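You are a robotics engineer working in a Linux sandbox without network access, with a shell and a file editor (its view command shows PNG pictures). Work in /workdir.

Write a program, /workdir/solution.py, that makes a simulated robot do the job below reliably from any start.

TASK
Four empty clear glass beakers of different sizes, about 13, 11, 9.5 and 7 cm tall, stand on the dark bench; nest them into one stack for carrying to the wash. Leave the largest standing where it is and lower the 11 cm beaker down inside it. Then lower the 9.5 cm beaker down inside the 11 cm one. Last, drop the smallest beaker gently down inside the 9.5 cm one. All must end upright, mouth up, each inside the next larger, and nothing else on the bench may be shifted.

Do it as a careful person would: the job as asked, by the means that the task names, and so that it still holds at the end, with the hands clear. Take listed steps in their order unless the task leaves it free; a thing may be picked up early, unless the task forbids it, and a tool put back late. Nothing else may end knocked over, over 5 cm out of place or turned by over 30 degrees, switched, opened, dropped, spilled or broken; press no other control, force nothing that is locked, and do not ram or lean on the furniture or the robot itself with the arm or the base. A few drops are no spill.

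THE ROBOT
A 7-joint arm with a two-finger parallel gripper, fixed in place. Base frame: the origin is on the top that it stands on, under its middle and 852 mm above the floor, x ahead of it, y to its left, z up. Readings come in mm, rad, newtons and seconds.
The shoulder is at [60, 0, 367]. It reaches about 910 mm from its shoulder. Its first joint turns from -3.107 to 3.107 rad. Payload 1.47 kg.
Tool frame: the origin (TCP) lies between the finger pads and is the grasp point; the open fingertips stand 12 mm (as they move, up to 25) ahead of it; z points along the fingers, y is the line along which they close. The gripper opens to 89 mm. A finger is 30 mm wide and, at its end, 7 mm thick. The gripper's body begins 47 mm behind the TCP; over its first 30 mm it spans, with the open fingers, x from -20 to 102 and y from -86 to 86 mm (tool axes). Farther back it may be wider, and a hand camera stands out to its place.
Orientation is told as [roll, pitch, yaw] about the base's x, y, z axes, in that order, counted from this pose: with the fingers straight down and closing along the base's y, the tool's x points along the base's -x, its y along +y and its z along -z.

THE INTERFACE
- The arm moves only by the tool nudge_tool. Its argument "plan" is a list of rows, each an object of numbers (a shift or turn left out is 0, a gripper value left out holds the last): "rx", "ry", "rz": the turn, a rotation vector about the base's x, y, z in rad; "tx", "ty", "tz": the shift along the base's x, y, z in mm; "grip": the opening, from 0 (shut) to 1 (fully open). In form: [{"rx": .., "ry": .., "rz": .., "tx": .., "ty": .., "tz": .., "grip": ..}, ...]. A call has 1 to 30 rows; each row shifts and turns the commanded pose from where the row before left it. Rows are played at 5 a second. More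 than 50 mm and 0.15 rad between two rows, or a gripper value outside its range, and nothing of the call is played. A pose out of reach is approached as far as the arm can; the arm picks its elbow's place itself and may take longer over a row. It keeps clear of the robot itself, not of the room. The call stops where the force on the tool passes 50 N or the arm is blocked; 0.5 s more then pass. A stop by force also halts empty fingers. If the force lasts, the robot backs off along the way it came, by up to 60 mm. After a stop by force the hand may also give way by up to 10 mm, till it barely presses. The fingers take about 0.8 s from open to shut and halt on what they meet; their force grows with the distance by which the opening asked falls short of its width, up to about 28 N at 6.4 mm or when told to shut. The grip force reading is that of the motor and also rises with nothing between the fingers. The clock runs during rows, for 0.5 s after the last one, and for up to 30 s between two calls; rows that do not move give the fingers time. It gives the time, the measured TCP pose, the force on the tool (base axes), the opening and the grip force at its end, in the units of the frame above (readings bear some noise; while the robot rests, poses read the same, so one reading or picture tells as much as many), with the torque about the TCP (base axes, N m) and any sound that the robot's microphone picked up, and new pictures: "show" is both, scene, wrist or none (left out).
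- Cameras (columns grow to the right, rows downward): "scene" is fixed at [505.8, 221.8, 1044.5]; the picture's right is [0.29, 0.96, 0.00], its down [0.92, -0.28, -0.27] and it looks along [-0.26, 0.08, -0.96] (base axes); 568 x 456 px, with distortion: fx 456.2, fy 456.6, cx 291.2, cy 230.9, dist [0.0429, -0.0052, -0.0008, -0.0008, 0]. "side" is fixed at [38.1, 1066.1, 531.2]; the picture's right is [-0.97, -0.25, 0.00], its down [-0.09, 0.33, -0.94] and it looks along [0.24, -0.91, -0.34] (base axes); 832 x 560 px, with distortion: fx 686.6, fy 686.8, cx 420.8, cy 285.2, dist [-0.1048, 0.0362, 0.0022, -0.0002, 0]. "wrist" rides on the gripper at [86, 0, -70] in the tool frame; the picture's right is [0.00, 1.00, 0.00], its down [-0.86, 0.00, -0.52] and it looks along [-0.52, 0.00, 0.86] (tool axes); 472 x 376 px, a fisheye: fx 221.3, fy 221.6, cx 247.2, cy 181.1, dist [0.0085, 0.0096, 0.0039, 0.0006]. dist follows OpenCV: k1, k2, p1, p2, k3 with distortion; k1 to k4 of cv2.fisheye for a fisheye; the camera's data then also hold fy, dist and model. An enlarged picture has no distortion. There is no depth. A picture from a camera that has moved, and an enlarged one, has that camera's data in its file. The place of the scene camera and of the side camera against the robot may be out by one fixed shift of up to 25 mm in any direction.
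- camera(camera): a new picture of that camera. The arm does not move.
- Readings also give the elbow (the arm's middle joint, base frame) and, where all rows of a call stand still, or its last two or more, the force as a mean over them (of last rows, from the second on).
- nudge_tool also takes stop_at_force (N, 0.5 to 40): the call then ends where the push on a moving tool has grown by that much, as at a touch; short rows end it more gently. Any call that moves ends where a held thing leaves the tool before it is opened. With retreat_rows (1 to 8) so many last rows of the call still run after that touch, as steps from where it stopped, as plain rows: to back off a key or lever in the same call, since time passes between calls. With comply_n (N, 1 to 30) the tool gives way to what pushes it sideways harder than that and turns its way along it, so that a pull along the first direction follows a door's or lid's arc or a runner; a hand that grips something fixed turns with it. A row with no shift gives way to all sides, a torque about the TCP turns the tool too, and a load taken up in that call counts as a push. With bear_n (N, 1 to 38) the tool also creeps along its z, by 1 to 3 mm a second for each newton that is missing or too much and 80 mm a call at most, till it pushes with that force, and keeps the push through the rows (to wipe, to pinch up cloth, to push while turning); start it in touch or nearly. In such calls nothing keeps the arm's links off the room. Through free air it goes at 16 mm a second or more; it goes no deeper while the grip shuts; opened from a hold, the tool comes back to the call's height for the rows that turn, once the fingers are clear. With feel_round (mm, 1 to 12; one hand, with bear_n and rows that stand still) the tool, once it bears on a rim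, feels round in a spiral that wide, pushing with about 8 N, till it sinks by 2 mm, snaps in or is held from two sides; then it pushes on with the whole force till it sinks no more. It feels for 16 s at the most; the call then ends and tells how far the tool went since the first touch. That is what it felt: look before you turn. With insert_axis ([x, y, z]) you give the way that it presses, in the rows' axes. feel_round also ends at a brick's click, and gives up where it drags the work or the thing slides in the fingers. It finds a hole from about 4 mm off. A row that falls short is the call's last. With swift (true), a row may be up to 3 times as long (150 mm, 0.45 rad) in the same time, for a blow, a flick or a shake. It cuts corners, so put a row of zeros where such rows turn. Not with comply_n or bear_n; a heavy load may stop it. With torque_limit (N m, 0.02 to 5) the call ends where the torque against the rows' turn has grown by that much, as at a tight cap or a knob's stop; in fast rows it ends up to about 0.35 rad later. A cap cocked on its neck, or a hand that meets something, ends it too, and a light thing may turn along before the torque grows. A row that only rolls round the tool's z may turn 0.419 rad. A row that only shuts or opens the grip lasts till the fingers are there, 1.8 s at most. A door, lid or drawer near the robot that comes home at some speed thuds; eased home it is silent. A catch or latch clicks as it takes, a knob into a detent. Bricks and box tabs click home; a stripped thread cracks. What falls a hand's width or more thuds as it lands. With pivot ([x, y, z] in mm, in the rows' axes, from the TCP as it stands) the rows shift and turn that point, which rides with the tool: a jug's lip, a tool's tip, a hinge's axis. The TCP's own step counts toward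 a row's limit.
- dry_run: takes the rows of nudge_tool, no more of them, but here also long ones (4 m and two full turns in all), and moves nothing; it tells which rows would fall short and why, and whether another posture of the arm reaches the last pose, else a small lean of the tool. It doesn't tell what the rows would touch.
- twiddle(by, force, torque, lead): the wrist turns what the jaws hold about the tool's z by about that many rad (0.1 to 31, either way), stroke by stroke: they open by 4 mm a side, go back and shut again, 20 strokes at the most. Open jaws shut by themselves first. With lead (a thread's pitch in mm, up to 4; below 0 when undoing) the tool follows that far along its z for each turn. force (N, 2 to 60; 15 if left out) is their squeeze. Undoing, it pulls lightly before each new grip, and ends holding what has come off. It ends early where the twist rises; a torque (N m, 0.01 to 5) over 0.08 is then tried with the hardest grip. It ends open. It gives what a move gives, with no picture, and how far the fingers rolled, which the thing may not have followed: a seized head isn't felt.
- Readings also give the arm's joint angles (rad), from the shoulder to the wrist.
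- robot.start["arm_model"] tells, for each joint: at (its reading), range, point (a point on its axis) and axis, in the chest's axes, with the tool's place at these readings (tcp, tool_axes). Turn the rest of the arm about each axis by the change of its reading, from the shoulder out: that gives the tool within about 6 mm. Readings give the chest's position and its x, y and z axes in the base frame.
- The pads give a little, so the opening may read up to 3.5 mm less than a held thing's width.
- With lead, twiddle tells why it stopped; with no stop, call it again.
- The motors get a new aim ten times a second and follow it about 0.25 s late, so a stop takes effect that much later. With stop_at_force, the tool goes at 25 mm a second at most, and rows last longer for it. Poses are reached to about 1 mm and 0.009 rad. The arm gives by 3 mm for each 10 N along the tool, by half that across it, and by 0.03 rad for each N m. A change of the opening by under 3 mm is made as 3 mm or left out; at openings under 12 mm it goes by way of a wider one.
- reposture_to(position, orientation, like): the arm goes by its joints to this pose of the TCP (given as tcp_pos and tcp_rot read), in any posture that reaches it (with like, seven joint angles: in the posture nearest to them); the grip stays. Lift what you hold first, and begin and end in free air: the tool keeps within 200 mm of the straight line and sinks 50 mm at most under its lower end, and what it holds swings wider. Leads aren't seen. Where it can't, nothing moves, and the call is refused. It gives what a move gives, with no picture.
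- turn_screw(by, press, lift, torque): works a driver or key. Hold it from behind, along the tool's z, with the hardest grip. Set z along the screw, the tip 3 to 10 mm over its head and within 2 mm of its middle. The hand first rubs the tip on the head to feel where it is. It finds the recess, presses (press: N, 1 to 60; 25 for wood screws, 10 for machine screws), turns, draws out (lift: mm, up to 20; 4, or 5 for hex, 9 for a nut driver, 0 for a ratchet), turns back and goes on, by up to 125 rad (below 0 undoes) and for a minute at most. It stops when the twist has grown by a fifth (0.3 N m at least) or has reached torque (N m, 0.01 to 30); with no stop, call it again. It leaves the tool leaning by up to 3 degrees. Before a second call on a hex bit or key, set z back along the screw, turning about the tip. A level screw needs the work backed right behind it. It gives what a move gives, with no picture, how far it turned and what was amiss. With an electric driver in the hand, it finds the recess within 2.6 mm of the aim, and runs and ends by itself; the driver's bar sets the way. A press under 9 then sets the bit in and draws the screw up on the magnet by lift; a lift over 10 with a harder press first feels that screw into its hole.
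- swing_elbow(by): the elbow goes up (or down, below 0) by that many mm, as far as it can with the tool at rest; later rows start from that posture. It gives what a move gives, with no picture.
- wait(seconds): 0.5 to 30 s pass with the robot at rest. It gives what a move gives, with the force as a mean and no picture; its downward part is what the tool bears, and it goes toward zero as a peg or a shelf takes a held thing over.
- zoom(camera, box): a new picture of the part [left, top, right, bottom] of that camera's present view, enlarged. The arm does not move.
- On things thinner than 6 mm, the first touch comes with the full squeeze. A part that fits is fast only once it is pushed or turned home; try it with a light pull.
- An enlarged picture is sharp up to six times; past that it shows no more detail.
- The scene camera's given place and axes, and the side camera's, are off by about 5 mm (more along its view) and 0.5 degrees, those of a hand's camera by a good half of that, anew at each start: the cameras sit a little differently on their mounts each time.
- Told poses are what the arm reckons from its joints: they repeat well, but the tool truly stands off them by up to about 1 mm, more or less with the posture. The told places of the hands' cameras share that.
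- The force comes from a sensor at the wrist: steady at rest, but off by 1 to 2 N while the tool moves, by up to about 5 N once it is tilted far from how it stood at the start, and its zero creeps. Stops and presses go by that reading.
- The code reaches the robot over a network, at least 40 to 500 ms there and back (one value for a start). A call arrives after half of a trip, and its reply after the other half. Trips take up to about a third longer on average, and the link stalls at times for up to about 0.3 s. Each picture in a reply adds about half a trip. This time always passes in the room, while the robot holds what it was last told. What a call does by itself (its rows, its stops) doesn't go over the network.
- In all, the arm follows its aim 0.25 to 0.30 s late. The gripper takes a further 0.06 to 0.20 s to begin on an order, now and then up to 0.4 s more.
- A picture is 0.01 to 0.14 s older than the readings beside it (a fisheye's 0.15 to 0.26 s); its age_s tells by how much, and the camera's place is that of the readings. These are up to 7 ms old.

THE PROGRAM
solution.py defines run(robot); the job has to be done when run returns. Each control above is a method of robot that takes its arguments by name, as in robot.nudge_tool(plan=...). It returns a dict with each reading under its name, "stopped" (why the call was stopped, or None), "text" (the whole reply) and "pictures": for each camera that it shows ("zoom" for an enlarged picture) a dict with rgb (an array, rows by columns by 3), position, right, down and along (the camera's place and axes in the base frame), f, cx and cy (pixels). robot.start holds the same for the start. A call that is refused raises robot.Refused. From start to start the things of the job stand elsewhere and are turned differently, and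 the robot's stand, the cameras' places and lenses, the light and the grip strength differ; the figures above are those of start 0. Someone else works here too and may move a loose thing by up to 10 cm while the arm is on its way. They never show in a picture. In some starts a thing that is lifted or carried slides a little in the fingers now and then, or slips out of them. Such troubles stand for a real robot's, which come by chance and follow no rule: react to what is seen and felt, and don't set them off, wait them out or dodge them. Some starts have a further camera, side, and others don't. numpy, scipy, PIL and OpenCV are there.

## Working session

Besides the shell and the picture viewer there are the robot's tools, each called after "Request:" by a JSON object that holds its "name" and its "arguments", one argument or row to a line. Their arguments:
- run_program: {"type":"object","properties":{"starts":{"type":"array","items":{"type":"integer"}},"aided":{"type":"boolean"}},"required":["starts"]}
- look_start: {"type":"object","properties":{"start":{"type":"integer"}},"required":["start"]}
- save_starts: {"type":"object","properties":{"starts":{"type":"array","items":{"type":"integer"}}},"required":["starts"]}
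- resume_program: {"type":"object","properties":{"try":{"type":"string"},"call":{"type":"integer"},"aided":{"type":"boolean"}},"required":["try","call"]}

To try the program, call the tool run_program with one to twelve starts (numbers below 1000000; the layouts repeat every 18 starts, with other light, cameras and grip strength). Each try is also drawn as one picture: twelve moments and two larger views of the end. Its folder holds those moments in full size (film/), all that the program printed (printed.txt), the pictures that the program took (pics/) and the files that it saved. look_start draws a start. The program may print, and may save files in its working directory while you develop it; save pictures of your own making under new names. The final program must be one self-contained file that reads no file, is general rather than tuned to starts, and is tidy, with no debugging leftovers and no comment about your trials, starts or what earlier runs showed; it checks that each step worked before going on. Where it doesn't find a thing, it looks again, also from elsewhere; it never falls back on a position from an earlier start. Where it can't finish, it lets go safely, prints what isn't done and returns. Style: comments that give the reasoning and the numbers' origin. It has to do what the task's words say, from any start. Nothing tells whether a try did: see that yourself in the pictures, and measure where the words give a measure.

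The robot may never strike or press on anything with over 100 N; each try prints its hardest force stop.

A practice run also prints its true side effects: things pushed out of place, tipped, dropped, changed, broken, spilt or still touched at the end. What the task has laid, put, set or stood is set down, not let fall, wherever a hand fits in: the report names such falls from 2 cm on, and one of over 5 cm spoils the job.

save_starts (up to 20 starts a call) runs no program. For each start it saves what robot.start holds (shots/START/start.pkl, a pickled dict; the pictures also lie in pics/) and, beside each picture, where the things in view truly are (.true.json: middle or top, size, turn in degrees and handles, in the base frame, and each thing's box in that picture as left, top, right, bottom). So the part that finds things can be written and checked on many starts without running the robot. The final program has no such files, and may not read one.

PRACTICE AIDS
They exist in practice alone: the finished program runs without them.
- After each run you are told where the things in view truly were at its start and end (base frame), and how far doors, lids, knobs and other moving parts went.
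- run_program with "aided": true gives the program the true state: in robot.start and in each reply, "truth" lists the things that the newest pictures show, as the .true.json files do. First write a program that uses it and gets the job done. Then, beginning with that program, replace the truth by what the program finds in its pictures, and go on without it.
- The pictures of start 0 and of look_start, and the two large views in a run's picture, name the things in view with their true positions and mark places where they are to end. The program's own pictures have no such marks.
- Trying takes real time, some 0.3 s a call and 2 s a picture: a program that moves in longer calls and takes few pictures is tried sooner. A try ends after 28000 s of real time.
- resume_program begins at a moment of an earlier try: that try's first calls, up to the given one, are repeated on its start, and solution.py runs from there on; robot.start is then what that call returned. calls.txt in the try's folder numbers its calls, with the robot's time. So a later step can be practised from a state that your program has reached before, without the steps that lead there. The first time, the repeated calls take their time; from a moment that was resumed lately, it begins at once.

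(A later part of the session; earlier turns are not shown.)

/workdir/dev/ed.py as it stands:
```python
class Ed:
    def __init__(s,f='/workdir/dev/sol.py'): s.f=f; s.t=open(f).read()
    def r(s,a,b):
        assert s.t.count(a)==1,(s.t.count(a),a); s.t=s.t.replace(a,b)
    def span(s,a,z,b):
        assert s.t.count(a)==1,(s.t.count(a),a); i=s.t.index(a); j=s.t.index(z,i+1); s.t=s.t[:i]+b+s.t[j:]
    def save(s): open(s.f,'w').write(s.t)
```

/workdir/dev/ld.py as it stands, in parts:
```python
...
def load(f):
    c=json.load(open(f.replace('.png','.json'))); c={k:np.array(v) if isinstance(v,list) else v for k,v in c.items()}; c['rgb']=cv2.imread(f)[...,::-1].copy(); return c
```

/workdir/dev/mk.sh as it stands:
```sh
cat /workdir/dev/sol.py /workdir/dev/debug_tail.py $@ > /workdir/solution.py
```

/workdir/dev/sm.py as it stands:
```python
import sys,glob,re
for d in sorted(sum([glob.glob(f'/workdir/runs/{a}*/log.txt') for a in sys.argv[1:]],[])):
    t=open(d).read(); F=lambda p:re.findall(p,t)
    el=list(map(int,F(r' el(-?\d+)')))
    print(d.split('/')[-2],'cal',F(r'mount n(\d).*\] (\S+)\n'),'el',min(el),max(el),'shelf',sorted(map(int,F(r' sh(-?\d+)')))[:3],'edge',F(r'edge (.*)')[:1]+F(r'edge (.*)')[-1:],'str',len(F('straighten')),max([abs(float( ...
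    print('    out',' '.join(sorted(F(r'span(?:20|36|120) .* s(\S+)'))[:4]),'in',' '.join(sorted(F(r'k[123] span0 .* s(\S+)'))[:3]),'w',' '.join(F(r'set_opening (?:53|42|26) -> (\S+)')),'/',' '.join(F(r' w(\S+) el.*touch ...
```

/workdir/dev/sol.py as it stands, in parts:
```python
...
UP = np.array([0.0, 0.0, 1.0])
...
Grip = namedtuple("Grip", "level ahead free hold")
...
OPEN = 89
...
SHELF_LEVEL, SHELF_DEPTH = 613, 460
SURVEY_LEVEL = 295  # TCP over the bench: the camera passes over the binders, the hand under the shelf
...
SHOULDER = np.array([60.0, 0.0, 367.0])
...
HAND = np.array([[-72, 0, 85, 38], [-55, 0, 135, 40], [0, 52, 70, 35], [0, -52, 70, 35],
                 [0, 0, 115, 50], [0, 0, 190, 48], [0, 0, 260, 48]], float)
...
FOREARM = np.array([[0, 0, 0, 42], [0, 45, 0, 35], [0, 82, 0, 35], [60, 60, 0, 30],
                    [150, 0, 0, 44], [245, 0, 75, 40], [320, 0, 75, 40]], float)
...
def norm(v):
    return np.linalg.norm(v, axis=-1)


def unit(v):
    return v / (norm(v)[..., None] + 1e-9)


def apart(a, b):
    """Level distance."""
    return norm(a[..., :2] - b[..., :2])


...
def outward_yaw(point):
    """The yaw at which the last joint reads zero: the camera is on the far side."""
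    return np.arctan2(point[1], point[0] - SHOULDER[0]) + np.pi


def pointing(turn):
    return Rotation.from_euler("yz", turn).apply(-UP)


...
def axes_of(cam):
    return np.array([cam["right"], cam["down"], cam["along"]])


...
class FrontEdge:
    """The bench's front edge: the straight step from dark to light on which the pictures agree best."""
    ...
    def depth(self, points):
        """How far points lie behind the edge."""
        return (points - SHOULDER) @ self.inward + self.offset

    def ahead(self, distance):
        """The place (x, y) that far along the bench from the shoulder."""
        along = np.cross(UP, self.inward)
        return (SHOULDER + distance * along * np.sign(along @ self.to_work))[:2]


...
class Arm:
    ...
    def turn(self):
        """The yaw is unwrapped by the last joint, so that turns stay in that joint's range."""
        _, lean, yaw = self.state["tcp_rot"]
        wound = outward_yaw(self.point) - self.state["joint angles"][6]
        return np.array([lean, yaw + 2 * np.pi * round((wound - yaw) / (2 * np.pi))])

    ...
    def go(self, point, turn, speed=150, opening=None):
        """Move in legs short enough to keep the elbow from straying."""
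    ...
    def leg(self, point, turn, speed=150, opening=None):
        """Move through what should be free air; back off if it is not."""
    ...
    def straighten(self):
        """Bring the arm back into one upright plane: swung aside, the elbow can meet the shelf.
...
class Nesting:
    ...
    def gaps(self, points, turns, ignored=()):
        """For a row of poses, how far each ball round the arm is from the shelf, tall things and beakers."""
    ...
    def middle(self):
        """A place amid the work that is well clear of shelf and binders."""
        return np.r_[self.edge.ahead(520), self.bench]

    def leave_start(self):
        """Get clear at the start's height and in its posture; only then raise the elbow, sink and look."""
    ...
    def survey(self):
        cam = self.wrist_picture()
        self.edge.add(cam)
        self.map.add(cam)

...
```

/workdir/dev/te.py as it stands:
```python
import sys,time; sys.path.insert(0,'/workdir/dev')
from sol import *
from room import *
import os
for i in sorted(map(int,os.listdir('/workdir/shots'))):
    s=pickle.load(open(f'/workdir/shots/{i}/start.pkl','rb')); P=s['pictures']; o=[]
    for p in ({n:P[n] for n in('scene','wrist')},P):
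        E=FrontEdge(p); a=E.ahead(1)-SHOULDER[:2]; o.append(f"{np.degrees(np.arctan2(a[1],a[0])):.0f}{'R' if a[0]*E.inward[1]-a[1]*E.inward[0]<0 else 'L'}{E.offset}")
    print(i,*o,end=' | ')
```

```bash
cd /workdir && python dev/sm.py 021 | cut -c1-230
```

```text
021_start54 cal [('6', '2.0')] el -135 201 shelf [30, 62, 63] edge ['-46 230', '-46 230'] str 21 2.72 plans - - -
    out 0.59 0.68 0.78 0.78 in 0.21 0.74 0.74 w 48.0 37.2 21.6 / 48.0 36.8 21.6 sway 0.71 [0.6 0.6] 0.92 [0. 1.2] 0.81 [-0.6 0. ] touch 106.1 99.5 95.8
021_start55 cal [('6', '2.5')] el -6 28 shelf [74, 74, 75] edge ['-46 260', '-46 260'] str 1 0.23 plans [(6,0.3),(6,0.3)] [(6,0.3),(6,0.3)] [(14,0.0),(14,0.3)] [(16,0.3),(16,0.3)] [(6,0.3),(6,0.3)]
    out 0.54 0.62 0.62 0.64 in 0.22 0.74 0.74 w 47.6 34.8 18.5 / 48.4 34.8 54.1 18.5 sway 0.67 [ 0.6 -0.6 ] 0.85 [0.6 0.6] 0.67 [-2.4 1.2 ] touch 107.4 100.1 47.6 94.9
021_start56 cal [('4', '0.8')] el -13 9 shelf [5, 71, 71] edge ['-48 250', '-48 250'] str 2 0.36 plans - - -
    out 0.37 0.41 0.51 0.56 in 0.20 0.47 0.50 w 48.1 37.7 20.8 / 48.1 37.2 21.3 sway 0.49 [0.6 0.6] 0.72 [0. 0.6] 0.73 [0.6 0. ] touch 107.6 100.2 93.5
021_start57 cal [('6', '0.5')] el -30 16 shelf [48, 49, 50] edge ['-46 240', '-46 230'] str 3 0.25 plans [(14,0.3),(14,0.3)] - [(4,1.2),(4,0.3)]
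    out 0.45 0.50 0.52 0.52 in 0.23 0.49 0.52 w 46.0 38.5 22.4 / 46.0 37.2 22.9 sway 0.30 [ 1.2 -2.4 ] 0.53 [1.2 0.6] 0.20 [2.4 0. ] touch 107.7 100.0 96.8
021_start58 cal [('6', '0.9')] el -21 53 shelf [112, 112, 125] edge ['-50 220', '-48 210'] str 6 0.37 plans - - None [(28,0.0),(28,0.3)] -
    out 0.58 0.60 0.61 0.63 in 0.24 0.59 0.59 w 48.1 37.2 20.3 / 48.1 36.4 53.3 21.3 sway 0.59 [ 0. -0.6 ] 0.44 [1.8 0. ] 0.79 [ 0. -1.2 ] touch 106.9 99.9 48.7 94.8
021_start59 cal [('6', '2.3')] el -67 34 shelf [67, 68, 85] edge ['-50 210', '-50 210'] str 3 0.33 plans - - -
    out 0.60 0.64 0.69 0.70 in 0.20 0.55 0.59 w 48.5 37.7 22.1 / 48.5 36.7 22.1 sway 0.65 [0. 0. 0.] 0.86 [0.6 0. ] 0.71 [0.6 0. ] touch 107.3 100.3 94.9
021_start60 cal [('6', '0.6')] el -17 26 shelf [63, 64, 79] edge ['-44 220', '-44 220'] str 2 0.25 plans - - -
    out 0.54 0.62 0.72 0.72 in 0.28 0.56 0.65 w 48.0 37.6 22.1 / 48.3 37.1 22.1 sway 0.61 [0. 0. 0.] 0.87 [1.2 0. ] 0.80 [ 0. -0.6 ] touch 106.8 100.1 96.2
021_start61 cal [('6', '1.2')] el -49 33 shelf [96, 97, 97] edge ['-48 250', '-48 260'] str 4 0.27 plans - - -
    out 0.59 0.61 0.64 0.66 in 0.21 0.63 0.64 w 47.1 35.7 21.3 / 47.1 36.1 22.0 sway 0.64 [1.2 1.2] 0.47 [1.8 0. ] 0.78 [ 0.6 -0.6 ] touch 106.3 100.7 99.1
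021_start62 cal [('6', '2.8')] el -66 79 shelf [102, 103, 116] edge ['90 290', '90 280'] str 7 0.47 plans - - -
    out 0.52 0.60 0.66 0.66 in 0.19 0.54 0.60 w 47.6 36.4 22.0 / 48.0 36.4 22.0 sway 0.58 [ 0. -0.6 ] 0.65 [0. 0. 0.] 0.78 [-0.6 -0.6 ] touch 106.8 100.0 98.0
021_start63 cal [('6', '1.3')] el -17 45 shelf [-29, 67, 67] edge ['-46 260', '-46 260'] str 6 0.3 plans - - [(12,0.0),(12,0.3)] [(14,0.3),(14,0.3)] -
    out 0.44 0.48 0.51 0.53 in 0.20 0.51 0.52 w 47.5 37.7 23.5 / 48.0 36.0 54.0 22.3 sway 0.32 [ 1.2 -0.6 ] 0.71 [0. 0. 0.] 0.71 [-1.8 -0.6 ] touch 106.5 99.3 48.1 96.6
021_start64 cal [('6', '0.7')] el -26 44 shelf [70, 71, 83] edge ['-42 220', '-42 220'] str 5 0.36 plans [(12,0.0),(12,0.3)] - -
    out 0.45 0.48 0.51 0.56 in 0.21 0.62 0.62 w 46.8 36.5 21.2 / 47.5 36.5 21.2 sway 0.40 [ 0.6 -1.2 ] 0.51 [1.8 0. ] 0.77 [-1.8 -0.6 ] touch 106.9 102.1 97.2
021_start65 cal [('6', '0.6')] el -20 29 shelf [41, 43, 48] edge ['-44 260', '-44 260'] str 6 0.33 plans - - [(4,2.4),(4,-0.3)]
    out 0.47 0.50 0.52 0.53 in 0.22 0.40 0.45 w 48.0 36.4 23.2 / 48.8 36.4 23.2 sway 0.54 [1.2 1.2] 0.64 [0.6 1.8] 0.32 [-1.2 -0.6 ] touch 107.0 99.8 98.2
```

```bash
cd /workdir && head -30 runs/021_start54/log.txt | grep -E 'play|straighten' | sed 's/err\[[^]]*\]//; s/F\[[^]]*\]//' | cut -c1-80; grep -E 'span20|mount' runs/021_start62/log.txt | head -10 | cut -c1-90; python - <<'E'
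import json,glob
for s in (54,63):
    f=sorted(glob.glob(f'/workdir/runs/021_start{s}/pics/*wrist.json'))[0]; print(f,json.load(open(f))['position'])
E
```

```text
  11.1 play [434.1 361.2 448. ]  sh30 w88.8 el154    
  13.1 play [434.1 361.2 290. ]  sh153 w88.8 el201    
  19.5 straighten q3 1.53 2.40 d0.5 
  21.6 play [346.5 252.  289.8]  sh150 w88.8 el-63    
  27.4 straighten q3 2.44 2.77 d0.7 
  29.3 play [259. 143. 290.]  sh150 w88.8 el-108    
  35.1 straighten q3 2.72 3.04 d0.4 
  38.0 play [425.2 213.5 289.9]  sh103 w88.8 el-23    
  43.5 straighten q3 2.51 2.51 d0.1 
  45.8 play [592. 284. 290.]  sh63 w88.8 el53    
  51.5 straighten q3 2.58 2.80 d0.4 
  54.2 play [439. 341. 290.]  sh62 w88.8 el28    
  59.8 straighten q3 2.55 2.55 d0.2 
  62.5 play [277.2 312.4 289.8]  sh147 w88.8 el-44    
  68.1 straighten q3 2.63 2.62 d0.4 
  70.1 play [115. 284. 290.]  sh131 w88.8 el-87    
  76.0 straighten q3 2.70 2.99 d0.4 
  39.5 fit k3 span20 [378.  69. -12.] d[ 1.3 -2.4 -7. ] s0.77
  42.9 fit k3 span20 [380.7  70.8 -10.3] d[ 3.9 -0.7 -5.3] s0.71
  46.0 fit k3 span20 [379.8  66.9 -11.3] d[ 3.  -4.6 -6.3] s0.80
  50.1 fit k3 span20 [375.6  68.5  -9.4] d[-1.2 -2.9 -4.4] s0.79
  54.4 fit k3 span20 [375.4  66.   -9.9] d[-1.4 -5.4 -4.9] s0.87
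  59.3 fit k3 span20 [372.9  67.1  -9.2] d[-3.9 -4.4 -4.2] s0.52
  59.3 mount n6 [377.5  66.8  66.1] [ 0.8  2.  -6.5 -1.3 -7.  -2.6] 2.8
  65.4 fit k0 span20 [ 273.1 -149.1   -2.9] d[-2.2 -2.7  1. ] s0.78
  68.4 fit k1 span20 [ 433.8 -183.5   -2.5] d[-1.9 -3.3  1.4] s0.78
  89.5 fit k0 span20 [ 273.3 -148.6   -3.1] d[0.7 0.1 0.8] s0.60
/workdir/runs/021_start54/pics/000_wrist.json [233.7, -17.2, 517.6]
/workdir/runs/021_start63/pics/000_wrist.json [366.0, 95.5, 414.1]
```

Request:
{"name": "save_starts", "arguments": {
  "starts": [53,54,56,63,100,101,102,103,104,105,106,107,108,109,110,111,112,113,114,115]
}}

```text
shots/53: start.pkl, pics/000_scene.true.json, pics/000_wrist.true.json, pics/000_side.true.json
shots/54: start.pkl, pics/000_scene.true.json, pics/000_wrist.true.json, pics/000_side.true.json
shots/56: start.pkl, pics/000_scene.true.json, pics/000_wrist.true.json, pics/000_side.true.json
shots/63: start.pkl, pics/000_scene.true.json, pics/000_wrist.true.json, pics/000_side.true.json
shots/100: start.pkl, pics/000_scene.true.json, pics/000_wrist.true.json, pics/000_side.true.json
shots/101: start.pkl, pics/000_scene.true.json, pics/000_wrist.true.json, pics/000_side.true.json
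shots/102: start.pkl, pics/000_scene.true.json, pics/000_wrist.true.json, pics/000_side.true.json
shots/103: start.pkl, pics/000_scene.true.json, pics/000_wrist.true.json, pics/000_side.true.json
shots/104: start.pkl, pics/000_scene.true.json, pics/000_wrist.true.json, pics/000_side.true.json
shots/105: start.pkl, pics/000_scene.true.json, pics/000_wrist.true.json, pics/000_side.true.json
shots/106: start.pkl, pics/000_scene.true.json, pics/000_wrist.true.json, pics/000_side.true.json
shots/107: start.pkl, pics/000_scene.true.json, pics/000_wrist.true.json, pics/000_side.true.json
shots/108: start.pkl, pics/000_scene.true.json, pics/000_wrist.true.json, pics/000_side.true.json
shots/109: start.pkl, pics/000_scene.true.json, pics/000_wrist.true.json, pics/000_side.true.json
shots/110: start.pkl, pics/000_scene.true.json, pics/000_wrist.true.json, pics/000_side.true.json
shots/111: start.pkl, pics/000_scene.true.json, pics/000_wrist.true.json, pics/000_side.true.json
shots/112: start.pkl, pics/000_scene.true.json, pics/000_wrist.true.json, pics/000_side.true.json
shots/113: start.pkl, pics/000_scene.true.json, pics/000_wrist.true.json, pics/000_side.true.json
shots/114: start.pkl, pics/000_scene.true.json, pics/000_wrist.true.json, pics/000_side.true.json
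shots/115: start.pkl, pics/000_scene.true.json, pics/000_wrist.true.json, pics/000_side.true.json
```

```bash
cd /workdir && python dev/te.py | tr '|' '\n' | tail -21 | tr '\n' '|'; echo; cat > /tmp/s4.py <<'E'
import sys,os; sys.path.insert(0,'/workdir/dev')
from sol import *
import pickle
for i in sorted(map(int,os.listdir('/workdir/shots'))):
    s=pickle.load(open(f'/workdir/shots/{i}/start.pkl','rb')); m=s['arm_model']; E=FrontEdge(s['pictures'])
    P=np.array(m['point'])+s['chest position']; A=np.array(m['axis'])
    C=np.vstack([P[5]+FOREARM[:,:3]@np.array([-A[4],-A[5],-A[3]]),s['tcp_pos']+HAND[:,:3]]); r=np.r_[FOREARM[:,3],HAND[:,3]]
    g=(np.hypot(np.maximum(500-E.depth(C),0),np.maximum(623-C[:,2],0))-r)
    if g.min()<70 or abs(s['joint angles'][2])>0.7: print(i,round(g.min()),g.argmin(),s['tcp_pos'],round(E.depth(np.array(s['tcp_pos']))),np.round(s['joint angles'],2).tolist(),np.round(s['elbow']))
E
python /tmp/s4.py
```

```text
 53 4R270 4R270 | 54 44R230 44R230 | 56 42R250 42R250 | 63 44R260 46R280 | 100 48R220 48R220 | 101 46R260 46R260 | 102 48R200 46R220 | 103 50R210 50R210 | 104 42R270 42R270 | 105 46R250 46R240 | 106 44R230 44R230 | 107 4R260 4R260 | 108 42R240 40R250 | 109 44R260 44R260 | 110 42R250 42R250 | 111 46R220 46R220 | 112 42L370 44R230 | 113 40R210 40R200 | 114 44R230 44R230 | 115 42R260 40R290 | 
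2 -12 2 [379.1, 99.1, 397.0] 400 [1.14, -0.65, -0.63, 2.29, -0.37, 1.41, -2.47] [  28. -143.  626.]
4 -20 13 [461.9, 21.4, 341.3] 482 [1.57, 1.07, -2.0, 2.16, 0.92, 1.61, 2.43] [107. 246. 527.]
9 -17 2 [319.7, 21.9, 438.0] 415 [0.96, -0.92, -0.5, 2.32, -0.4, 1.66, -2.55] [ -38. -182.  582.]
13 67 2 [365.5, 167.8, 338.1] 335 [1.02, -0.47, -0.45, 2.41, -0.22, 1.17, -2.44] [ 32. -89. 650.]
16 -30 13 [457.8, 69.7, 349.9] 488 [0.47, -0.24, -0.27, 2.22, -0.07, 1.16, -2.91] [ 47. -22. 664.]
19 36 2 [405.4, 209.2, 359.5] 359 [0.99, -0.26, -0.4, 2.2, -0.11, 1.19, -2.5] [ 61. -35. 663.]
21 0 2 [387.0, 61.9, 412.3] 402 [1.07, -0.67, -0.64, 2.25, -0.38, 1.47, -2.56] [  16. -146.  623.]
26 160 13 [484.9, 12.4, 378.1] 292 [1.51, -0.66, -1.16, 2.05, -0.61, 1.43, -2.6] [  98. -167.  611.]
27 7 2 [405.7, 92.1, 365.3] 405 [0.89, -0.48, -0.53, 2.32, -0.25, 1.25, -2.65] [ 21. -90. 648.]
33 10 2 [352.2, 128.2, 433.7] 381 [1.08, -0.63, -0.47, 2.22, -0.27, 1.5, -2.43] [  17. -131.  631.]
34 -14 13 [392.0, -7.7, 356.3] 466 [1.69, 1.15, -2.2, 2.34, 0.83, 1.67, 2.31] [ 72. 258. 515.]
35 -5 13 [294.3, -258.6, 411.3] 457 [-0.96, -0.44, 0.1, 2.22, 0.04, 1.36, 2.26] [ 18.  67. 654.]
53 5 13 [300.0, -251.7, 310.2] 538 [-1.01, -0.4, 0.18, 2.48, 0.08, 1.06, 2.26] [ 32.  62. 657.]
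54 30 12 [320.4, -16.0, 448.0] 422 [-1.44, -1.18, 0.63, 2.24, 0.63, 1.92, 2.21] [ 59. 257. 518.]
56 -15 2 [388.6, 48.4, 406.7] 434 [0.62, -0.55, -0.36, 2.28, -0.19, 1.38, -2.8] [-19. -79. 643.]
63 -29 13 [452.7, 95.9, 344.5] 496 [0.4, -0.23, -0.15, 2.23, -0.04, 1.14, -2.87] [ 48. -14. 664.]
100 -18 2 [389.4, 40.2, 371.5] 438 [0.83, -0.61, -0.56, 2.37, -0.32, 1.32, -2.71] [  -8. -115.  633.]
105 -15 2 [440.6, 160.3, 443.0] 402 [1.63, -0.47, -0.97, 1.92, -0.39, 1.5, -2.4] [ 110. -104.  641.]
106 -35 2 [362.4, 11.7, 441.6] 432 [1.18, -0.9, -0.69, 2.21, -0.52, 1.69, -2.5] [  13. -202.  580.]
107 41 13 [445.9, -124.5, 383.0] 411 [-1.8, -0.81, 1.09, 2.08, 0.7, 1.52, 2.22] [150. 179. 587.]
109 -4 2 [372.7, 120.4, 414.4] 391 [1.18, -0.63, -0.6, 2.24, -0.34, 1.45, -2.42] [  35. -139.  629.]
113 -2 2 [391.6, 8.7, 413.7] 406 [0.96, -0.7, -0.67, 2.24, -0.41, 1.49, -2.69] [  -3. -148.  618.]
```

```bash
cd /workdir && cat > dev/simik.py <<'E'
import sys,os; sys.path.insert(0,'/workdir/dev')
from sol import *
import pickle
def fk(s,q):
    m=s['arm_model']; P=np.vstack([m['point'],m['tcp']])+s['chest position']; A=np.array(m['axis'],float)
    for i in range(7):
        R=Rotation.from_rotvec(A[i]*(q[i]-m['at'][i])); P[i+1:]=P[i]+R.apply(P[i+1:]-P[i])
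        if i<6: A[i+1:]=R.apply(A[i+1:])
    return P,A
def sim(s,E,goal,pole):
    q=np.array(s['arm_model']['at']); out=[]; p0=np.array(s['tcp_pos'])
    dyaw=(outward_yaw(goal)-0.4)-(outward_yaw(p0)-q[6]); dyaw=outward_yaw(goal)-0.4-2*np.pi*round((outward_yaw(p0)-q[6])/2/np.pi)
    for i in range(61):
        P,A=fk(s,q); J=np.vstack([np.cross(A,P[7]-P[:7]).T,A.T])
        C=np.vstack([P[5]+FOREARM[:,:3]@np.array([-A[4],-A[5],-A[3]]),P[5]-300*A[4],P[3],P[3]-75*A[3]]); r=np.r_[FOREARM[:,3],44,48,44]
        out.append([(np.hypot(np.maximum(515-E.depth(C),0),np.maximum(623-C[:,2],0))-r).min(),(apart(C,pole)-r-30).min()])
        if i<60: q=q+np.linalg.pinv(J)@np.r_[(goal-p0)/60,0,0,dyaw/60*YAW]
    out=np.array(out).round().astype(int)
    return f"sh{out[0,0]},{out[8,0]},{out[20:,0].min()} pole{out[:,1].min()} el{(P[3]-SHOULDER)@unit(np.cross(UP,P[5]-SHOULDER)):.0f} q{q[1:3].round(1)} q7 {q[6]:.1f}"
c=pickle.load(open('/workdir/shots/0/start.pkl','rb'))['pictures']['side']; r=np.array([(675-c['cx'])/c['f']*1.016,(380-c['cy'])/c['f']*1.016,1])@axes_of(c); pole=c['position']+r*(100-c['position'][2])/r[2]; print(pole)
YAW=1
for i in (2,4,9,26,34,35,54,105,106,107,113):
    s=pickle.load(open(f'/workdir/shots/{i}/start.pkl','rb')); E=FrontEdge(s['pictures'])
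    print(i,*[sim(s,E,np.r_[E.ahead(d),s['tcp_pos'][2]],pole) for d in (520,370)],sep=' | ')
E
python dev/simik.py
```

```text
[-88.29720651 189.56699952 100.        ]
2 | sh3,23,52 pole163 el11 q[ 0.1 -0.3] q7 0.4 | sh3,23,51 pole164 el2 q[-0.4  0. ] q7 0.4
4 | sh66,85,111 pole42 el116 q[ 0.5 -1.4] q7 0.0 | sh66,88,119 pole-35 el174 q[ 0.7 -2.2] q7 -0.1
9 | sh-2,21,53 pole165 el1 q[ 0.1 -0. ] q7 0.4 | sh-2,21,55 pole132 el35 q[-0.4  0.3] q7 0.3
26 | sh219,214,48 pole174 el116 q[ 0.6 -1.5] q7 0.0 | sh219,216,211 pole202 el-76 q[-0.4 -0.6] q7 0.6
34 | sh85,111,134 pole-8 el117 q[ 0.5 -1.4] q7 0.0 | sh85,114,141 pole-60 el173 q[ 0.7 -2.2] q7 -0.1
35 | sh33,54,85 pole83 el-13 q[0.1 0.4] q7 0.4 | sh33,57,92 pole62 el22 q[-0.4  0.2] q7 0.3
54 | sh126,152,161 pole-38 el95 q[-0.5  1.7] q7 0.1 | sh126,151,168 pole-61 el152 q[-0.6  0.8] q7 -0.0
105 | sh0,24,58 pole134 el34 q[ 0.2 -0.9] q7 0.3 | sh0,21,51 pole205 el-37 q[-0.4 -0.3] q7 0.5
106 | sh-24,3,44 pole160 el11 q[ 0.2 -0.3] q7 0.4 | sh-24,4,44 pole164 el3 q[-0.4  0. ] q7 0.4
107 | sh87,95,106 pole122 el69 q[-0.3  1.9] q7 0.2 | sh87,98,115 pole43 el130 q[-0.6  0.8] q7 0.0
113 | sh13,39,78 pole169 el7 q[ 0.1 -0.2] q7 0.4 | sh13,39,78 pole150 el17 q[-0.4  0.1] q7 0.4
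```

```bash
cd /workdir && cat > /tmp/e4.py <<'E'
import sys; sys.path.insert(0,'/workdir/dev')
from ed import Ed
e=Ed()
e.span('''    def leave_start(self):''','''    # ---- looking''','''    def leave_start(self):
        """The arm may start twisted, close by the shelf or over the binders: get clear of them before all else.

        Raising the elbow untwists an upper arm that leans back (joint 2 below zero) only
        at a short reach, and one that leans forward only at a long one. It is upright at 480.
        """
        aside = np.clip((self.arm.point - SHOULDER) @ self.edge.inward, -100, 100) * self.edge.inward
        point = np.r_[self.edge.ahead(350 if self.arm.state["joint angles"][1] < 0 else 580), self.arm.point[2]] + aside
        self.arm.leg(point, [0, outward_yaw(point) - self.roll], opening=OPEN)
        self.arm.straighten()
        self.arm.go(self.middle() + SURVEY_LEVEL * UP, [0, outward_yaw(self.middle())])
        self.survey()

''')
e.r("SHELF_LEVEL, SHELF_DEPTH = 613, 460","SHELF_LEVEL, SHELF_DEPTH = 613, 470")
e.save()
E
python /tmp/e4.py; sed -i 's/print(i,\*\[sim.*/print(i,sim(s,E,np.r_[E.ahead(350 if s["joint angles"][1]<0 else 580),s["tcp_pos"][2]]+np.clip((s["tcp_pos"]-SHOULDER)@E.inward,-100,100)*E.inward,pole),end=" | ")/' dev/simik.py; python dev/simik.py; cat > dev/hook2.py <<'E'

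_run2=run
def run(robot):
    robot.start['pictures'].pop('side',None); _run2(robot)
E
sh dev/mk.sh dev/hook2.py
```

```text
[-88.29720651 189.56699952 100.        ]
2 sh3,12,24 pole171 el-13 q[-0.4 -0.1] q7 0.4 | 4 sh66,72,81 pole81 el101 q[ 0.7 -1.2] q7 0.0 | 9 sh-2,11,29 pole145 el16 q[-0.4  0.1] q7 0.4 | 26 sh219,215,201 pole201 el-80 q[-0.5 -0.5] q7 0.6 | 34 sh85,99,103 pole27 el100 q[ 0.7 -1.2] q7 0.0 | 35 sh33,47,66 pole75 el8 q[-0.4  0.1] q7 0.4 | 54 sh126,138,134 pole-38 el136 q[-0.6  0.8] q7 0.0 | 105 sh0,10,24 pole213 el-54 q[-0.4 -0.4] q7 0.5 | 106 sh-24,-7,18 pole174 el-15 q[-0.4 -0.1] q7 0.4 | 107 sh87,88,89 pole66 el119 q[-0.5  0.7] q7 0.1 | 113 sh13,29,53 pole157 el-1 q[-0.4 -0. ] q7 0.4 | 
```

Request:
{"name": "run_program", "arguments": {
  "starts": [54,106,107,26,34,112,105]
}}

```text
start 54: the program ran to its end; ended at 319 s after 243 calls; force stops 0; side effects: none; picture: runs/023_start54/film.png
truly, at the start (base frame, mm): glass beaker middle [440.0, 356.0, 55.0], turned -153.0 degrees; beaker top [258.0, 157.0, 4.0], turned -27.0 degrees; dirty glass beaker middle [117.0, 297.0, 47.0], turned -122.0 degrees; beaker top [440.0, 356.0, 4.0], turned -153.0 degrees; glass beaker middle [594.0, 300.0, 35.0], turned 141.0 degrees; dirty beaker top [117.0, 297.0, 4.0], turned -122.0 degrees; ring binder middle [418.0, -117.0, 159.0], turned -137.0 degrees; ring binder middle [356.0, -174.0, 159.0], turned -137.0 degrees; ring binder middle [293.0, -232.0, 159.0], turned -137.0 degrees; ring binder middle [231.0, -290.0, 159.0], turned -137.0 degrees; glass beaker middle [258.0, 157.0, 63.0], turned -27.0 degrees
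truly, at the end (base frame, mm): glass beaker middle [258.0, 158.0, 59.0], turned -159.0 degrees; beaker top [258.0, 158.0, 4.0], turned -27.0 degrees; dirty glass beaker middle [258.0, 158.0, 55.0], turned -163.0 degrees; beaker top [258.0, 158.0, 8.0], turned -159.0 degrees; glass beaker middle [257.0, 161.0, 47.0], turned 150.0 degrees; dirty beaker top [258.0, 158.0, 12.0], turned -163.0 degrees; glass beaker middle [258.0, 158.0, 63.0], turned -27.0 degrees; ring binder middle [418.0, -117.0, 159.0], turned -137.0 degrees; ring binder middle [356.0, -174.0, 159.0], turned -137.0 degrees; ring binder middle [293.0, -232.0, 159.0], turned -137.0 degrees; pen middle [515.0, 0.0, 5.0], turned -47.0 degrees
truly, parts that move: stapler arm turns from 0 (shut) to 9 (open) degrees: -0 at the start, -0 to -0 on the way, -0 at the end; sixth assay bench cabinet top drawer slides from 0 (shut) to 430 (open) mm: 0 at the start, 0 to 0 on the way, 0 at the end
All four beakers stand nested.

start 106: the program ran to its end; ended at 215 s after 110 calls; force stops 0; side effects: none; picture: runs/023_start106/film.png
truly, at the start (base frame, mm): glass beaker middle [542.0, 285.0, 49.0], turned -162.0 degrees; beaker top [319.0, 304.0, -3.0], turned -143.0 degrees; dirty glass beaker middle [364.0, 126.0, 41.0], turned 154.0 degrees; beaker top [542.0, 285.0, -3.0], turned -162.0 degrees; glass beaker middle [495.0, 387.0, 28.0], turned -29.0 degrees; dirty beaker top [364.0, 126.0, -3.0], turned 154.0 degrees; media bottle middle [434.0, -117.0, 733.0], turned -155.0 degrees; media bottle middle [513.0, -36.0, 733.0], turned -143.0 degrees; ring binder middle [446.0, -108.0, 152.0], turned -135.0 degrees; ring binder middle [386.0, -168.0, 152.0], turned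 -135.0 degrees; ring binder middle [325.0, -228.0, 152.0], turned -135.0 degrees; ring binder middle [265.0, -288.0, 152.0], turned -135.0 degrees
truly, at the end (base frame, mm): glass beaker middle [318.0, 305.0, 53.0], turned -143.0 degrees; beaker top [318.0, 304.0, -3.0], turned -144.0 degrees; dirty glass beaker middle [318.0, 306.0, 49.0], turned 113.0 degrees; beaker top [318.0, 305.0, 1.0], turned -143.0 degrees; glass beaker middle [318.0, 308.0, 40.0], turned -20.0 degrees; dirty beaker top [318.0, 306.0, 5.0], turned 113.0 degrees; glass beaker middle [318.0, 304.0, 57.0], turned -144.0 degrees; rubber stamp middle [628.0, 453.0, 32.0], turned -135.0 degrees; ring binder middle [446.0, -108.0, 152.0], turned -135.0 degrees
truly, parts that move: stapler arm turns from 0 (shut) to 9 (open) degrees: -0 at the start, -0 to -0 on the way, -0 at the end; sixth assay bench cabinet top drawer slides from 0 (shut) to 430 (open) mm: 0 at the start, 0 to 0 on the way, 0 at the end
All four beakers stand nested.

start 107: the program ran to its end; ended at 281 s after 150 calls; force stops 0; side effects: none; picture: runs/023_start107/film.png
truly, at the start (base frame, mm): glass beaker middle [355.0, 230.0, 46.0], turned 165.0 degrees; beaker top [457.0, -102.0, -6.0], turned 152.0 degrees; dirty glass beaker middle [579.0, -24.0, 38.0], turned -97.0 degrees; beaker top [355.0, 230.0, -6.0], turned 165.0 degrees; glass beaker middle [843.0, -121.0, 25.0], turned 156.0 degrees; dirty beaker top [579.0, -24.0, -6.0], turned -97.0 degrees; tip box middle [436.0, -269.0, 672.0], turned -176.0 degrees; glass beaker middle [457.0, -102.0, 54.0], turned 152.0 degrees; tip box middle [582.0, -255.0, 672.0], turned -178.0 degrees; safety goggles middle [504.0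, -275.0, 27.0], turned -175.0 degrees; ring binder middle [175.0, -293.0, 149.0], turned -175.0 degrees; pen middle [322.0, -260.0, -5.0], turned -85.0 degrees
truly, at the end (base frame, mm): glass beaker middle [458.0, -102.0, 50.0], turned 163.0 degrees; beaker top [457.0, -102.0, -6.0], turned 152.0 degrees; dirty glass beaker middle [458.0, -102.0, 46.0], turned -58.0 degrees; beaker top [458.0, -102.0, -2.0], turned 163.0 degrees; glass beaker middle [457.0, -100.0, 37.0], turned -148.0 degrees; dirty beaker top [458.0, -102.0, 2.0], turned -58.0 degrees; glass beaker middle [457.0, -102.0, 54.0], turned 152.0 degrees; safety goggles middle [504.0, -275.0, 27.0], turned -175.0 degrees; pen middle [322.0, -260.0, -5.0], turned -85.0 degrees; ring binder middle [175.0, -293.0, 149.0], turned -175.0 degrees; stapler arm middle [769.0, -222.0, 31.0], turned to -0.0 degrees (shut 0.0, open 9.0); tip box middle [436.0, -269.0, 672.0], turned -176.0 degrees; stapler middle [771.0, -222.0, 6.0], turned -155.0 degrees; tip box middle [582.0, -255.0, 672.0], turned -178.0 degrees; ring binder middle [90.0, -300.0, 149.0], turned -175.0 degrees; rubber stamp middle [804.0, -28.0, 29.0], turned -175.0 degrees
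truly, parts that move: stapler arm turns from 0 (shut) to 9 (open) degrees: -0 at the start, -0 to -0 on the way, -0 at the end; sixth assay bench cabinet top drawer slides from 0 (shut) to 430 (open) mm: 0 at the start, 0 to 0 on the way, 0 at the end
Setback: a move was stopped (stopped in row 15: the arm was blocked (forearm on something outside); the commanded pose is now the measured one).
All four beakers stand nested.

start 26: the program ran to its end; ended at 238 s after 118 calls; force stops 0; side effects: none; picture: runs/023_start26/film.png
truly, at the start (base frame, mm): glass beaker middle [434.0, -182.0, 52.0], turned -176.0 degrees; beaker top [273.0, -150.0, 1.0], turned -126.0 degrees; dirty glass beaker middle [733.0, -178.0, 44.0], turned 136.0 degrees; beaker top [434.0, -182.0, 1.0], turned -176.0 degrees; glass beaker middle [378.0, 67.0, 32.0], turned 154.0 degrees; dirty beaker top [733.0, -178.0, 1.0], turned 136.0 degrees; ring binder middle [716.0, 290.0, 156.0], turned 0.0 degrees; glass beaker middle [273.0, -150.0, 60.0], turned -126.0 degrees; safety goggles middle [386.0, 298.0, 34.0], turned 0.0 degrees
truly, at the end (base frame, mm): glass beaker middle [273.0, -150.0, 56.0], turned 175.0 degrees; beaker top [273.0, -150.0, 1.0], turned -126.0 degrees; dirty glass beaker middle [272.0, -151.0, 52.0], turned 117.0 degrees; beaker top [273.0, -150.0, 5.0], turned 175.0 degrees; glass beaker middle [271.0, -149.0, 44.0], turned 113.0 degrees; dirty beaker top [272.0, -151.0, 9.0], turned 117.0 degrees; glass beaker middle [273.0, -150.0, 60.0], turned -126.0 degrees; rubber stamp middle [169.0, 17.0, 36.0], turned 0.0 degrees; batch card middle [89.0, -154.0, -2.0], turned 0.0 degrees
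truly, parts that move: stapler arm turns from 0 (shut) to 9 (open) degrees: -0 at the start, -0 to -0 on the way, -0 at the end; sixth assay bench cabinet top drawer slides from 0 (shut) to 430 (open) mm: 0 at the start, 0 to 0 on the way, 0 at the end
All four beakers stand nested.

start 34: the program ran to its end; ended at 227 s after 116 calls; force stops 0; side effects: none; picture: runs/023_start34/film.png
truly, at the start (base frame, mm): glass beaker middle [542.0, 285.0, 49.0], turned -162.0 degrees; beaker top [319.0, 304.0, -3.0], turned -143.0 degrees; dirty glass beaker middle [364.0, 126.0, 41.0], turned 154.0 degrees; beaker top [542.0, 285.0, -3.0], turned -162.0 degrees; glass beaker middle [494.0, 387.0, 28.0], turned -29.0 degrees; dirty beaker top [364.0, 126.0, -3.0], turned 154.0 degrees; ring binder middle [446.0, -108.0, 152.0], turned -135.0 degrees; ring binder middle [386.0, -168.0, 152.0], turned -135.0 degrees; ring binder middle [325.0, -228.0, 152.0], turned -135.0 degrees; ring binder middle [265.0, -288.0, 152.0], turned -135.0 degrees; pen middle [538.0, 12.0, -2.0], turned -45.0 degrees; glass beaker middle [319.0, 304.0, 57.0], turned -143.0 degrees
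truly, at the end (base frame, mm): glass beaker middle [318.0, 305.0, 53.0], turned -144.0 degrees; beaker top [318.0, 305.0, -3.0], turned -144.0 degrees; dirty glass beaker middle [316.0, 305.0, 49.0], turned 111.0 degrees; beaker top [318.0, 305.0, 1.0], turned -144.0 degrees; glass beaker middle [315.0, 304.0, 40.0], turned -24.0 degrees; dirty beaker top [316.0, 305.0, 5.0], turned 111.0 degrees; glass beaker middle [318.0, 305.0, 57.0], turned -144.0 degrees; rubber stamp middle [628.0, 454.0, 32.0], turned -135.0 degrees; ring binder middle [446.0, -108.0, 152.0], turned -135.0 degrees
truly, parts that move: stapler arm turns from 0 (shut) to 9 (open) degrees: -0 at the start, -0 to -0 on the way, -0 at the end; sixth assay bench cabinet top drawer slides from 0 (shut) to 430 (open) mm: 0 at the start, 0 to 0 on the way, 0 at the end
All four beakers stand nested.

start 112: the program ran to its end; ended at 263 s after 144 calls; force stops 0; side effects: none; picture: runs/023_start112/film.png
truly, at the start (base frame, mm): glass beaker middle [514.0, 450.0, 49.0], turned -74.0 degrees; beaker top [411.0, 297.0, -3.0], turned 38.0 degrees; dirty glass beaker middle [161.0, 329.0, 40.0], turned -156.0 degrees; beaker top [514.0, 450.0, -3.0], turned -74.0 degrees; glass beaker middle [746.0, 417.0, 28.0], turned -178.0 degrees; dirty beaker top [161.0, 329.0, -3.0], turned -156.0 degrees
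truly, at the end (base frame, mm): glass beaker middle [410.0, 300.0, 53.0], turned -77.0 degrees; beaker top [411.0, 299.0, -3.0], turned 39.0 degrees; dirty glass beaker middle [410.0, 301.0, 48.0], turned 171.0 degrees; beaker top [410.0, 300.0, 1.0], turned -77.0 degrees; glass beaker middle [408.0, 301.0, 40.0], turned 176.0 degrees; dirty beaker top [410.0, 301.0, 5.0], turned 171.0 degrees; glass beaker middle [411.0, 299.0, 57.0], turned 39.0 degrees; safety goggles middle [675.0, 58.0, 30.0], turned -138.0 degrees; rubber stamp middle [693.0, 518.0, 32.0], turned -138.0 degrees
truly, parts that move: stapler arm turns from 0 (shut) to 9 (open) degrees: -0 at the start, -0 to -0 on the way, -0 at the end; sixth assay bench cabinet top drawer slides from 0 (shut) to 430 (open) mm: 0 at the start, 0 to 0 on the way, 0 at the end; fifth assay bench cabinet drawer slides from 0 (shut) to 430 (open) mm: 0 at the start, 0 to 0 on the way, 0 at the end
All four beakers stand nested.

start 105: the program ran to its end; ended at 193 s after 113 calls; force stops 1, the hardest at 50 N; side effects: none; picture: runs/023_start105/film.png
truly, at the start (base frame, mm): glass beaker middle [455.0, 504.0, 52.0], turned -145.0 degrees; beaker top [256.0, 123.0, 0.0], turned 121.0 degrees; dirty glass beaker middle [317.0, 571.0, 44.0], turned 141.0 degrees; beaker top [455.0, 504.0, 0.0], turned -145.0 degrees; glass beaker middle [518.0, 231.0, 31.0], turned 61.0 degrees; dirty beaker top [317.0, 571.0, 0.0], turned 141.0 degrees; ring binder middle [402.0, -110.0, 155.0], turned -134.0 degrees; glass beaker middle [256.0, 123.0, 60.0], turned 121.0 degrees; safety goggles middle [638.0, 121.0, 34.0], turned -134.0 degrees; ring binder middle [343.0, -171.0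, 155.0], turned -134.0 degrees
truly, at the end (base frame, mm): glass beaker middle [255.0, 124.0, 56.0], turned -164.0 degrees; beaker top [255.0, 124.0, 0.0], turned 121.0 degrees; dirty glass beaker middle [255.0, 125.0, 52.0], turned 108.0 degrees; beaker top [255.0, 124.0, 4.0], turned -164.0 degrees; glass beaker middle [256.0, 125.0, 43.0], turned 67.0 degrees; dirty beaker top [255.0, 125.0, 8.0], turned 108.0 degrees; glass beaker middle [255.0, 124.0, 60.0], turned 121.0 degrees; ring binder middle [402.0, -110.0, 155.0], turned -134.0 degrees; ring binder middle [343.0, -171.0, 155.0], turned -134.0 degrees; ring binder middle [284.0, -233.0, 155.0], turned -134.0 degrees; pen middle [491.0, 12.0, 1.0], turned -44.0 degrees; ring binder middle [226.0, -294.0, 155.0], turned -134.0 degrees; safety goggles middle [638.0, 121.0, 34.0], turned -134.0 degrees
truly, parts that move: stapler arm turns from 0 (shut) to 9 (open) degrees: -0 at the start, -0 to -0 on the way, -0 at the end
All four beakers stand nested.
```

```bash
cd /workdir && python dev/sm.py 022 | cut -c1-230
```

```text
(no output)
```

```bash
cd /workdir && python dev/sm.py 023 | grep start | cut -c1-130; f(){ sed 's/err\[[^]]*\]//' | cut -c1-190; }; for s in 54 107; do head -5 runs/023_start$s/log.txt | tail -4 | f; done; grep -B7 -A1 blocked runs/023_start107/log.txt | f; echo; grep -i -B3 -A3 'limit' runs/023_start105/log.txt | f
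```

```text
023_start105 cal [('5', '2.4')] el -71 27 shelf [7, 49, 49] edge ['-44 250', '-44 250'] str 3 0.6 plans - - -
023_start106 cal [('5', '1.2')] el -83 25 shelf [20, 69, 69] edge ['-46 230', '-44 200'] str 3 0.29 plans - [(4,-0.9),(4,0.3)] -
023_start107 cal [('6', '1.5')] el -65 113 shelf [6, 47, 47] edge ['-84 250', '-86 260'] str 12 0.71 plans [(-8,-0.6),(-8,-1.5)] [
023_start112 cal [('6', '1.0')] el -22 56 shelf [-44, -16, 107] edge ['-52 240', '-50 220'] str 3 0.37 plans - - None [(28,0.0),(2
023_start26 cal [('6', '1.1')] el -75 82 shelf [104, 104, 112] edge ['90 280', '90 280'] str 9 0.49 plans - - -
023_start34 cal [('6', '1.4')] el -25 109 shelf [-11, 80, 95] edge ['-44 210', '-46 220'] str 2 1.17 plans - [(2,-0.9),(2,0.3)] -
023_start54 cal [('6', '1.5')] el -141 246 shelf [30, 62, 63] edge ['-46 230', '-46 230'] str 23 2.74 plans - - -
  10.7 play [381.2 171.2 448. ]  sh30 w88.8 el246 F[0.2, 0.0, 0.3]   
  16.2 straighten q3 0.86 0.86 d0.1 
  18.1 play [407.3 266.4 369.2]  sh78 w88.8 el243 F[0.1, 0.0, 0.1]   
  23.9 straighten q3 1.11 1.21 d0.5 
  11.3 play [416.1 -75.3 383. ]  sh6 w88.8 el113 F[0.0, 0.3, 0.1]   
  13.9 straighten q3 0.71 0.13 d0.2 
  16.4 play [578.7  36.3 290. ]  sh48 w88.8 el-14 F[0.2, 0.2, 0.4]   
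  17.6 straighten q3 0.28 0.08 d0.5 
  47.7 play [570.9 -42.3 195. ]  sh71 w88.8 el17 F[0.1, 0.2, 0.1]   
  48.7 straighten q3 -0.20 -0.03 d0.4 
  48.7 fit k2 span20 [581.6 -18.6  -9.5] d[ 5.   3.2 -4.5] s0.47
  50.9 play [581.7  -3.3 185. ]  sh71 w88.8 el14 F[0.0, 0.1, 0.2]   
  50.9 fit k2 span20 [581.7 -19.7 -16.5] d[  5.2   2.1 -11.5] s0.62
  55.0 play [576.6 -21.8 175. ]  sh96 w88.8 el-17 F[0.2, 0.1, 0.0]   
  55.0 fit k2 span20 [573.5 -22.7 -13.3] d[-3.1 -0.9 -8.3] s0.93
  59.8 play [582.  -50.7 185. ]  sh52 w88.8 el-65 F[0.3, 0.0, 0.1] ['the forearm leant on something, up to 23 N']  stopped in row 15: the arm was blocked (forearm on something outside); the 
  63.2 play [576.6 -22.  174. ]  sh65 w88.8 el-17 F[0.0, -0.2, 0.3]  touch 

 176.7 play [253.5 124.5 212.6]  sh145 w22.1 el-10 F[0.3, 0.2, -0.2]   
 181.9 play [253.5 124.5 107.6]  sh120 w22.1 el-2 F[0.0, 0.3, -0.2]  touch 
 181.9 touches False level 112.1
 184.8 play [253.5 124.5  71.6]  sh105 w19.9 el-1 F[0.9, -0.7, 0.3]  touch stopped in row 12: the force on the tool passed its limit at 50 N (the readings are from after the stop); the comma
 184.8 touches True level 95.6
 186.8 set_opening 3 -> 3.1 F[0.3, 0.1, -0.1]
 188.6 play [253.9 124.6 136.1]  sh113 w3.1 el-4 F[0.1, 0.0, -0.3]   
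```

```bash
cd /workdir && cat > /tmp/e5.py <<'E'
import sys; sys.path.insert(0,'/workdir/dev')
from ed import Ed
e=Ed()
e.span('''        aside = np.clip((self.arm.point''','''        self.arm.go(self.middle()''','''        leans_back = self.arm.state["joint angles"][1] < 0
        end = np.r_[self.edge.ahead(350 if leans_back else 580), self.arm.point[2]]
        for point in np.linspace(self.arm.point, end, 4)[1:]:
            self.arm.leg(point, [0, outward_yaw(point) - self.arm.state["joint angles"][6]], opening=OPEN)
            if leans_back and self.gaps(point[None], self.arm.turn[None]).min() > 0:
                self.arm.straighten()
        self.arm.straighten()
''')
e.r('''        things = [(SHELF_DEPTH - 30 * self.arm.bumps - self.edge.depth(centres), SHELF_LEVEL - level),''',
'''        # A hand that leans toward the wall takes the elbow with it, by about 250 a rad.
        caution = 250 * np.maximum(-pointing(turns) @ self.edge.inward, 0)[:, None] + 30 * self.arm.bumps
        things = [(SHELF_DEPTH - caution - self.edge.depth(centres), SHELF_LEVEL - level),''')
e.r("far = apart(point, self.point) > 40","far = apart(point, self.point) > 40 or norm(pointing(turn) - pointing(self.turn)) > 0.1")
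e.span('''# Inside, the tips go 28''','''# Outside, 22 under''','''# Inside, the tips go 28 to 31 deep. Any shallower, the wall folds them inward and the
# hold is weak. They meet the glass at openings of 48, 37 and 21; `hold` is 5 past that.
INSIDE = {1: Grip(103, 0, 28, 53), 2: Grip(85, -4, 16, 42), 3: Grip(61, -6, 3, 26)}
# With the TCP any lower over the bench, the fingers' linkage would wedge in the
# largest mouth. The feet are then 0, 6 and 21 over the floors they are to stand on.
RELEASE_LEVEL = {1: 107, 2: 103, 3: 100}
''')
e.r(''', whose rim halts the TCP at 96."""''','''."""''')
e.r("lowest=96)","RELEASE_LEVEL[k])")
e.span('''        # With the TCP 96 to 107''','''        # Beside a binder''','''        # Creep over the last 10. A touch well above them is one on the stack's mouth.
        end = np.r_[seat[:2], self.bench + RELEASE_LEVEL[self.carried]]
        way = np.linspace(end + 10 * UP, end, 11)
''')
e.r("turn, speed=8)\n        if self.arm.point[2] > self.bench + 122:","turn, speed=4)\n        if self.arm.point[2] > end[2] + 17:")
e.save()
E
python /tmp/e5.py; sh dev/mk.sh
```

```text
(no output)
```

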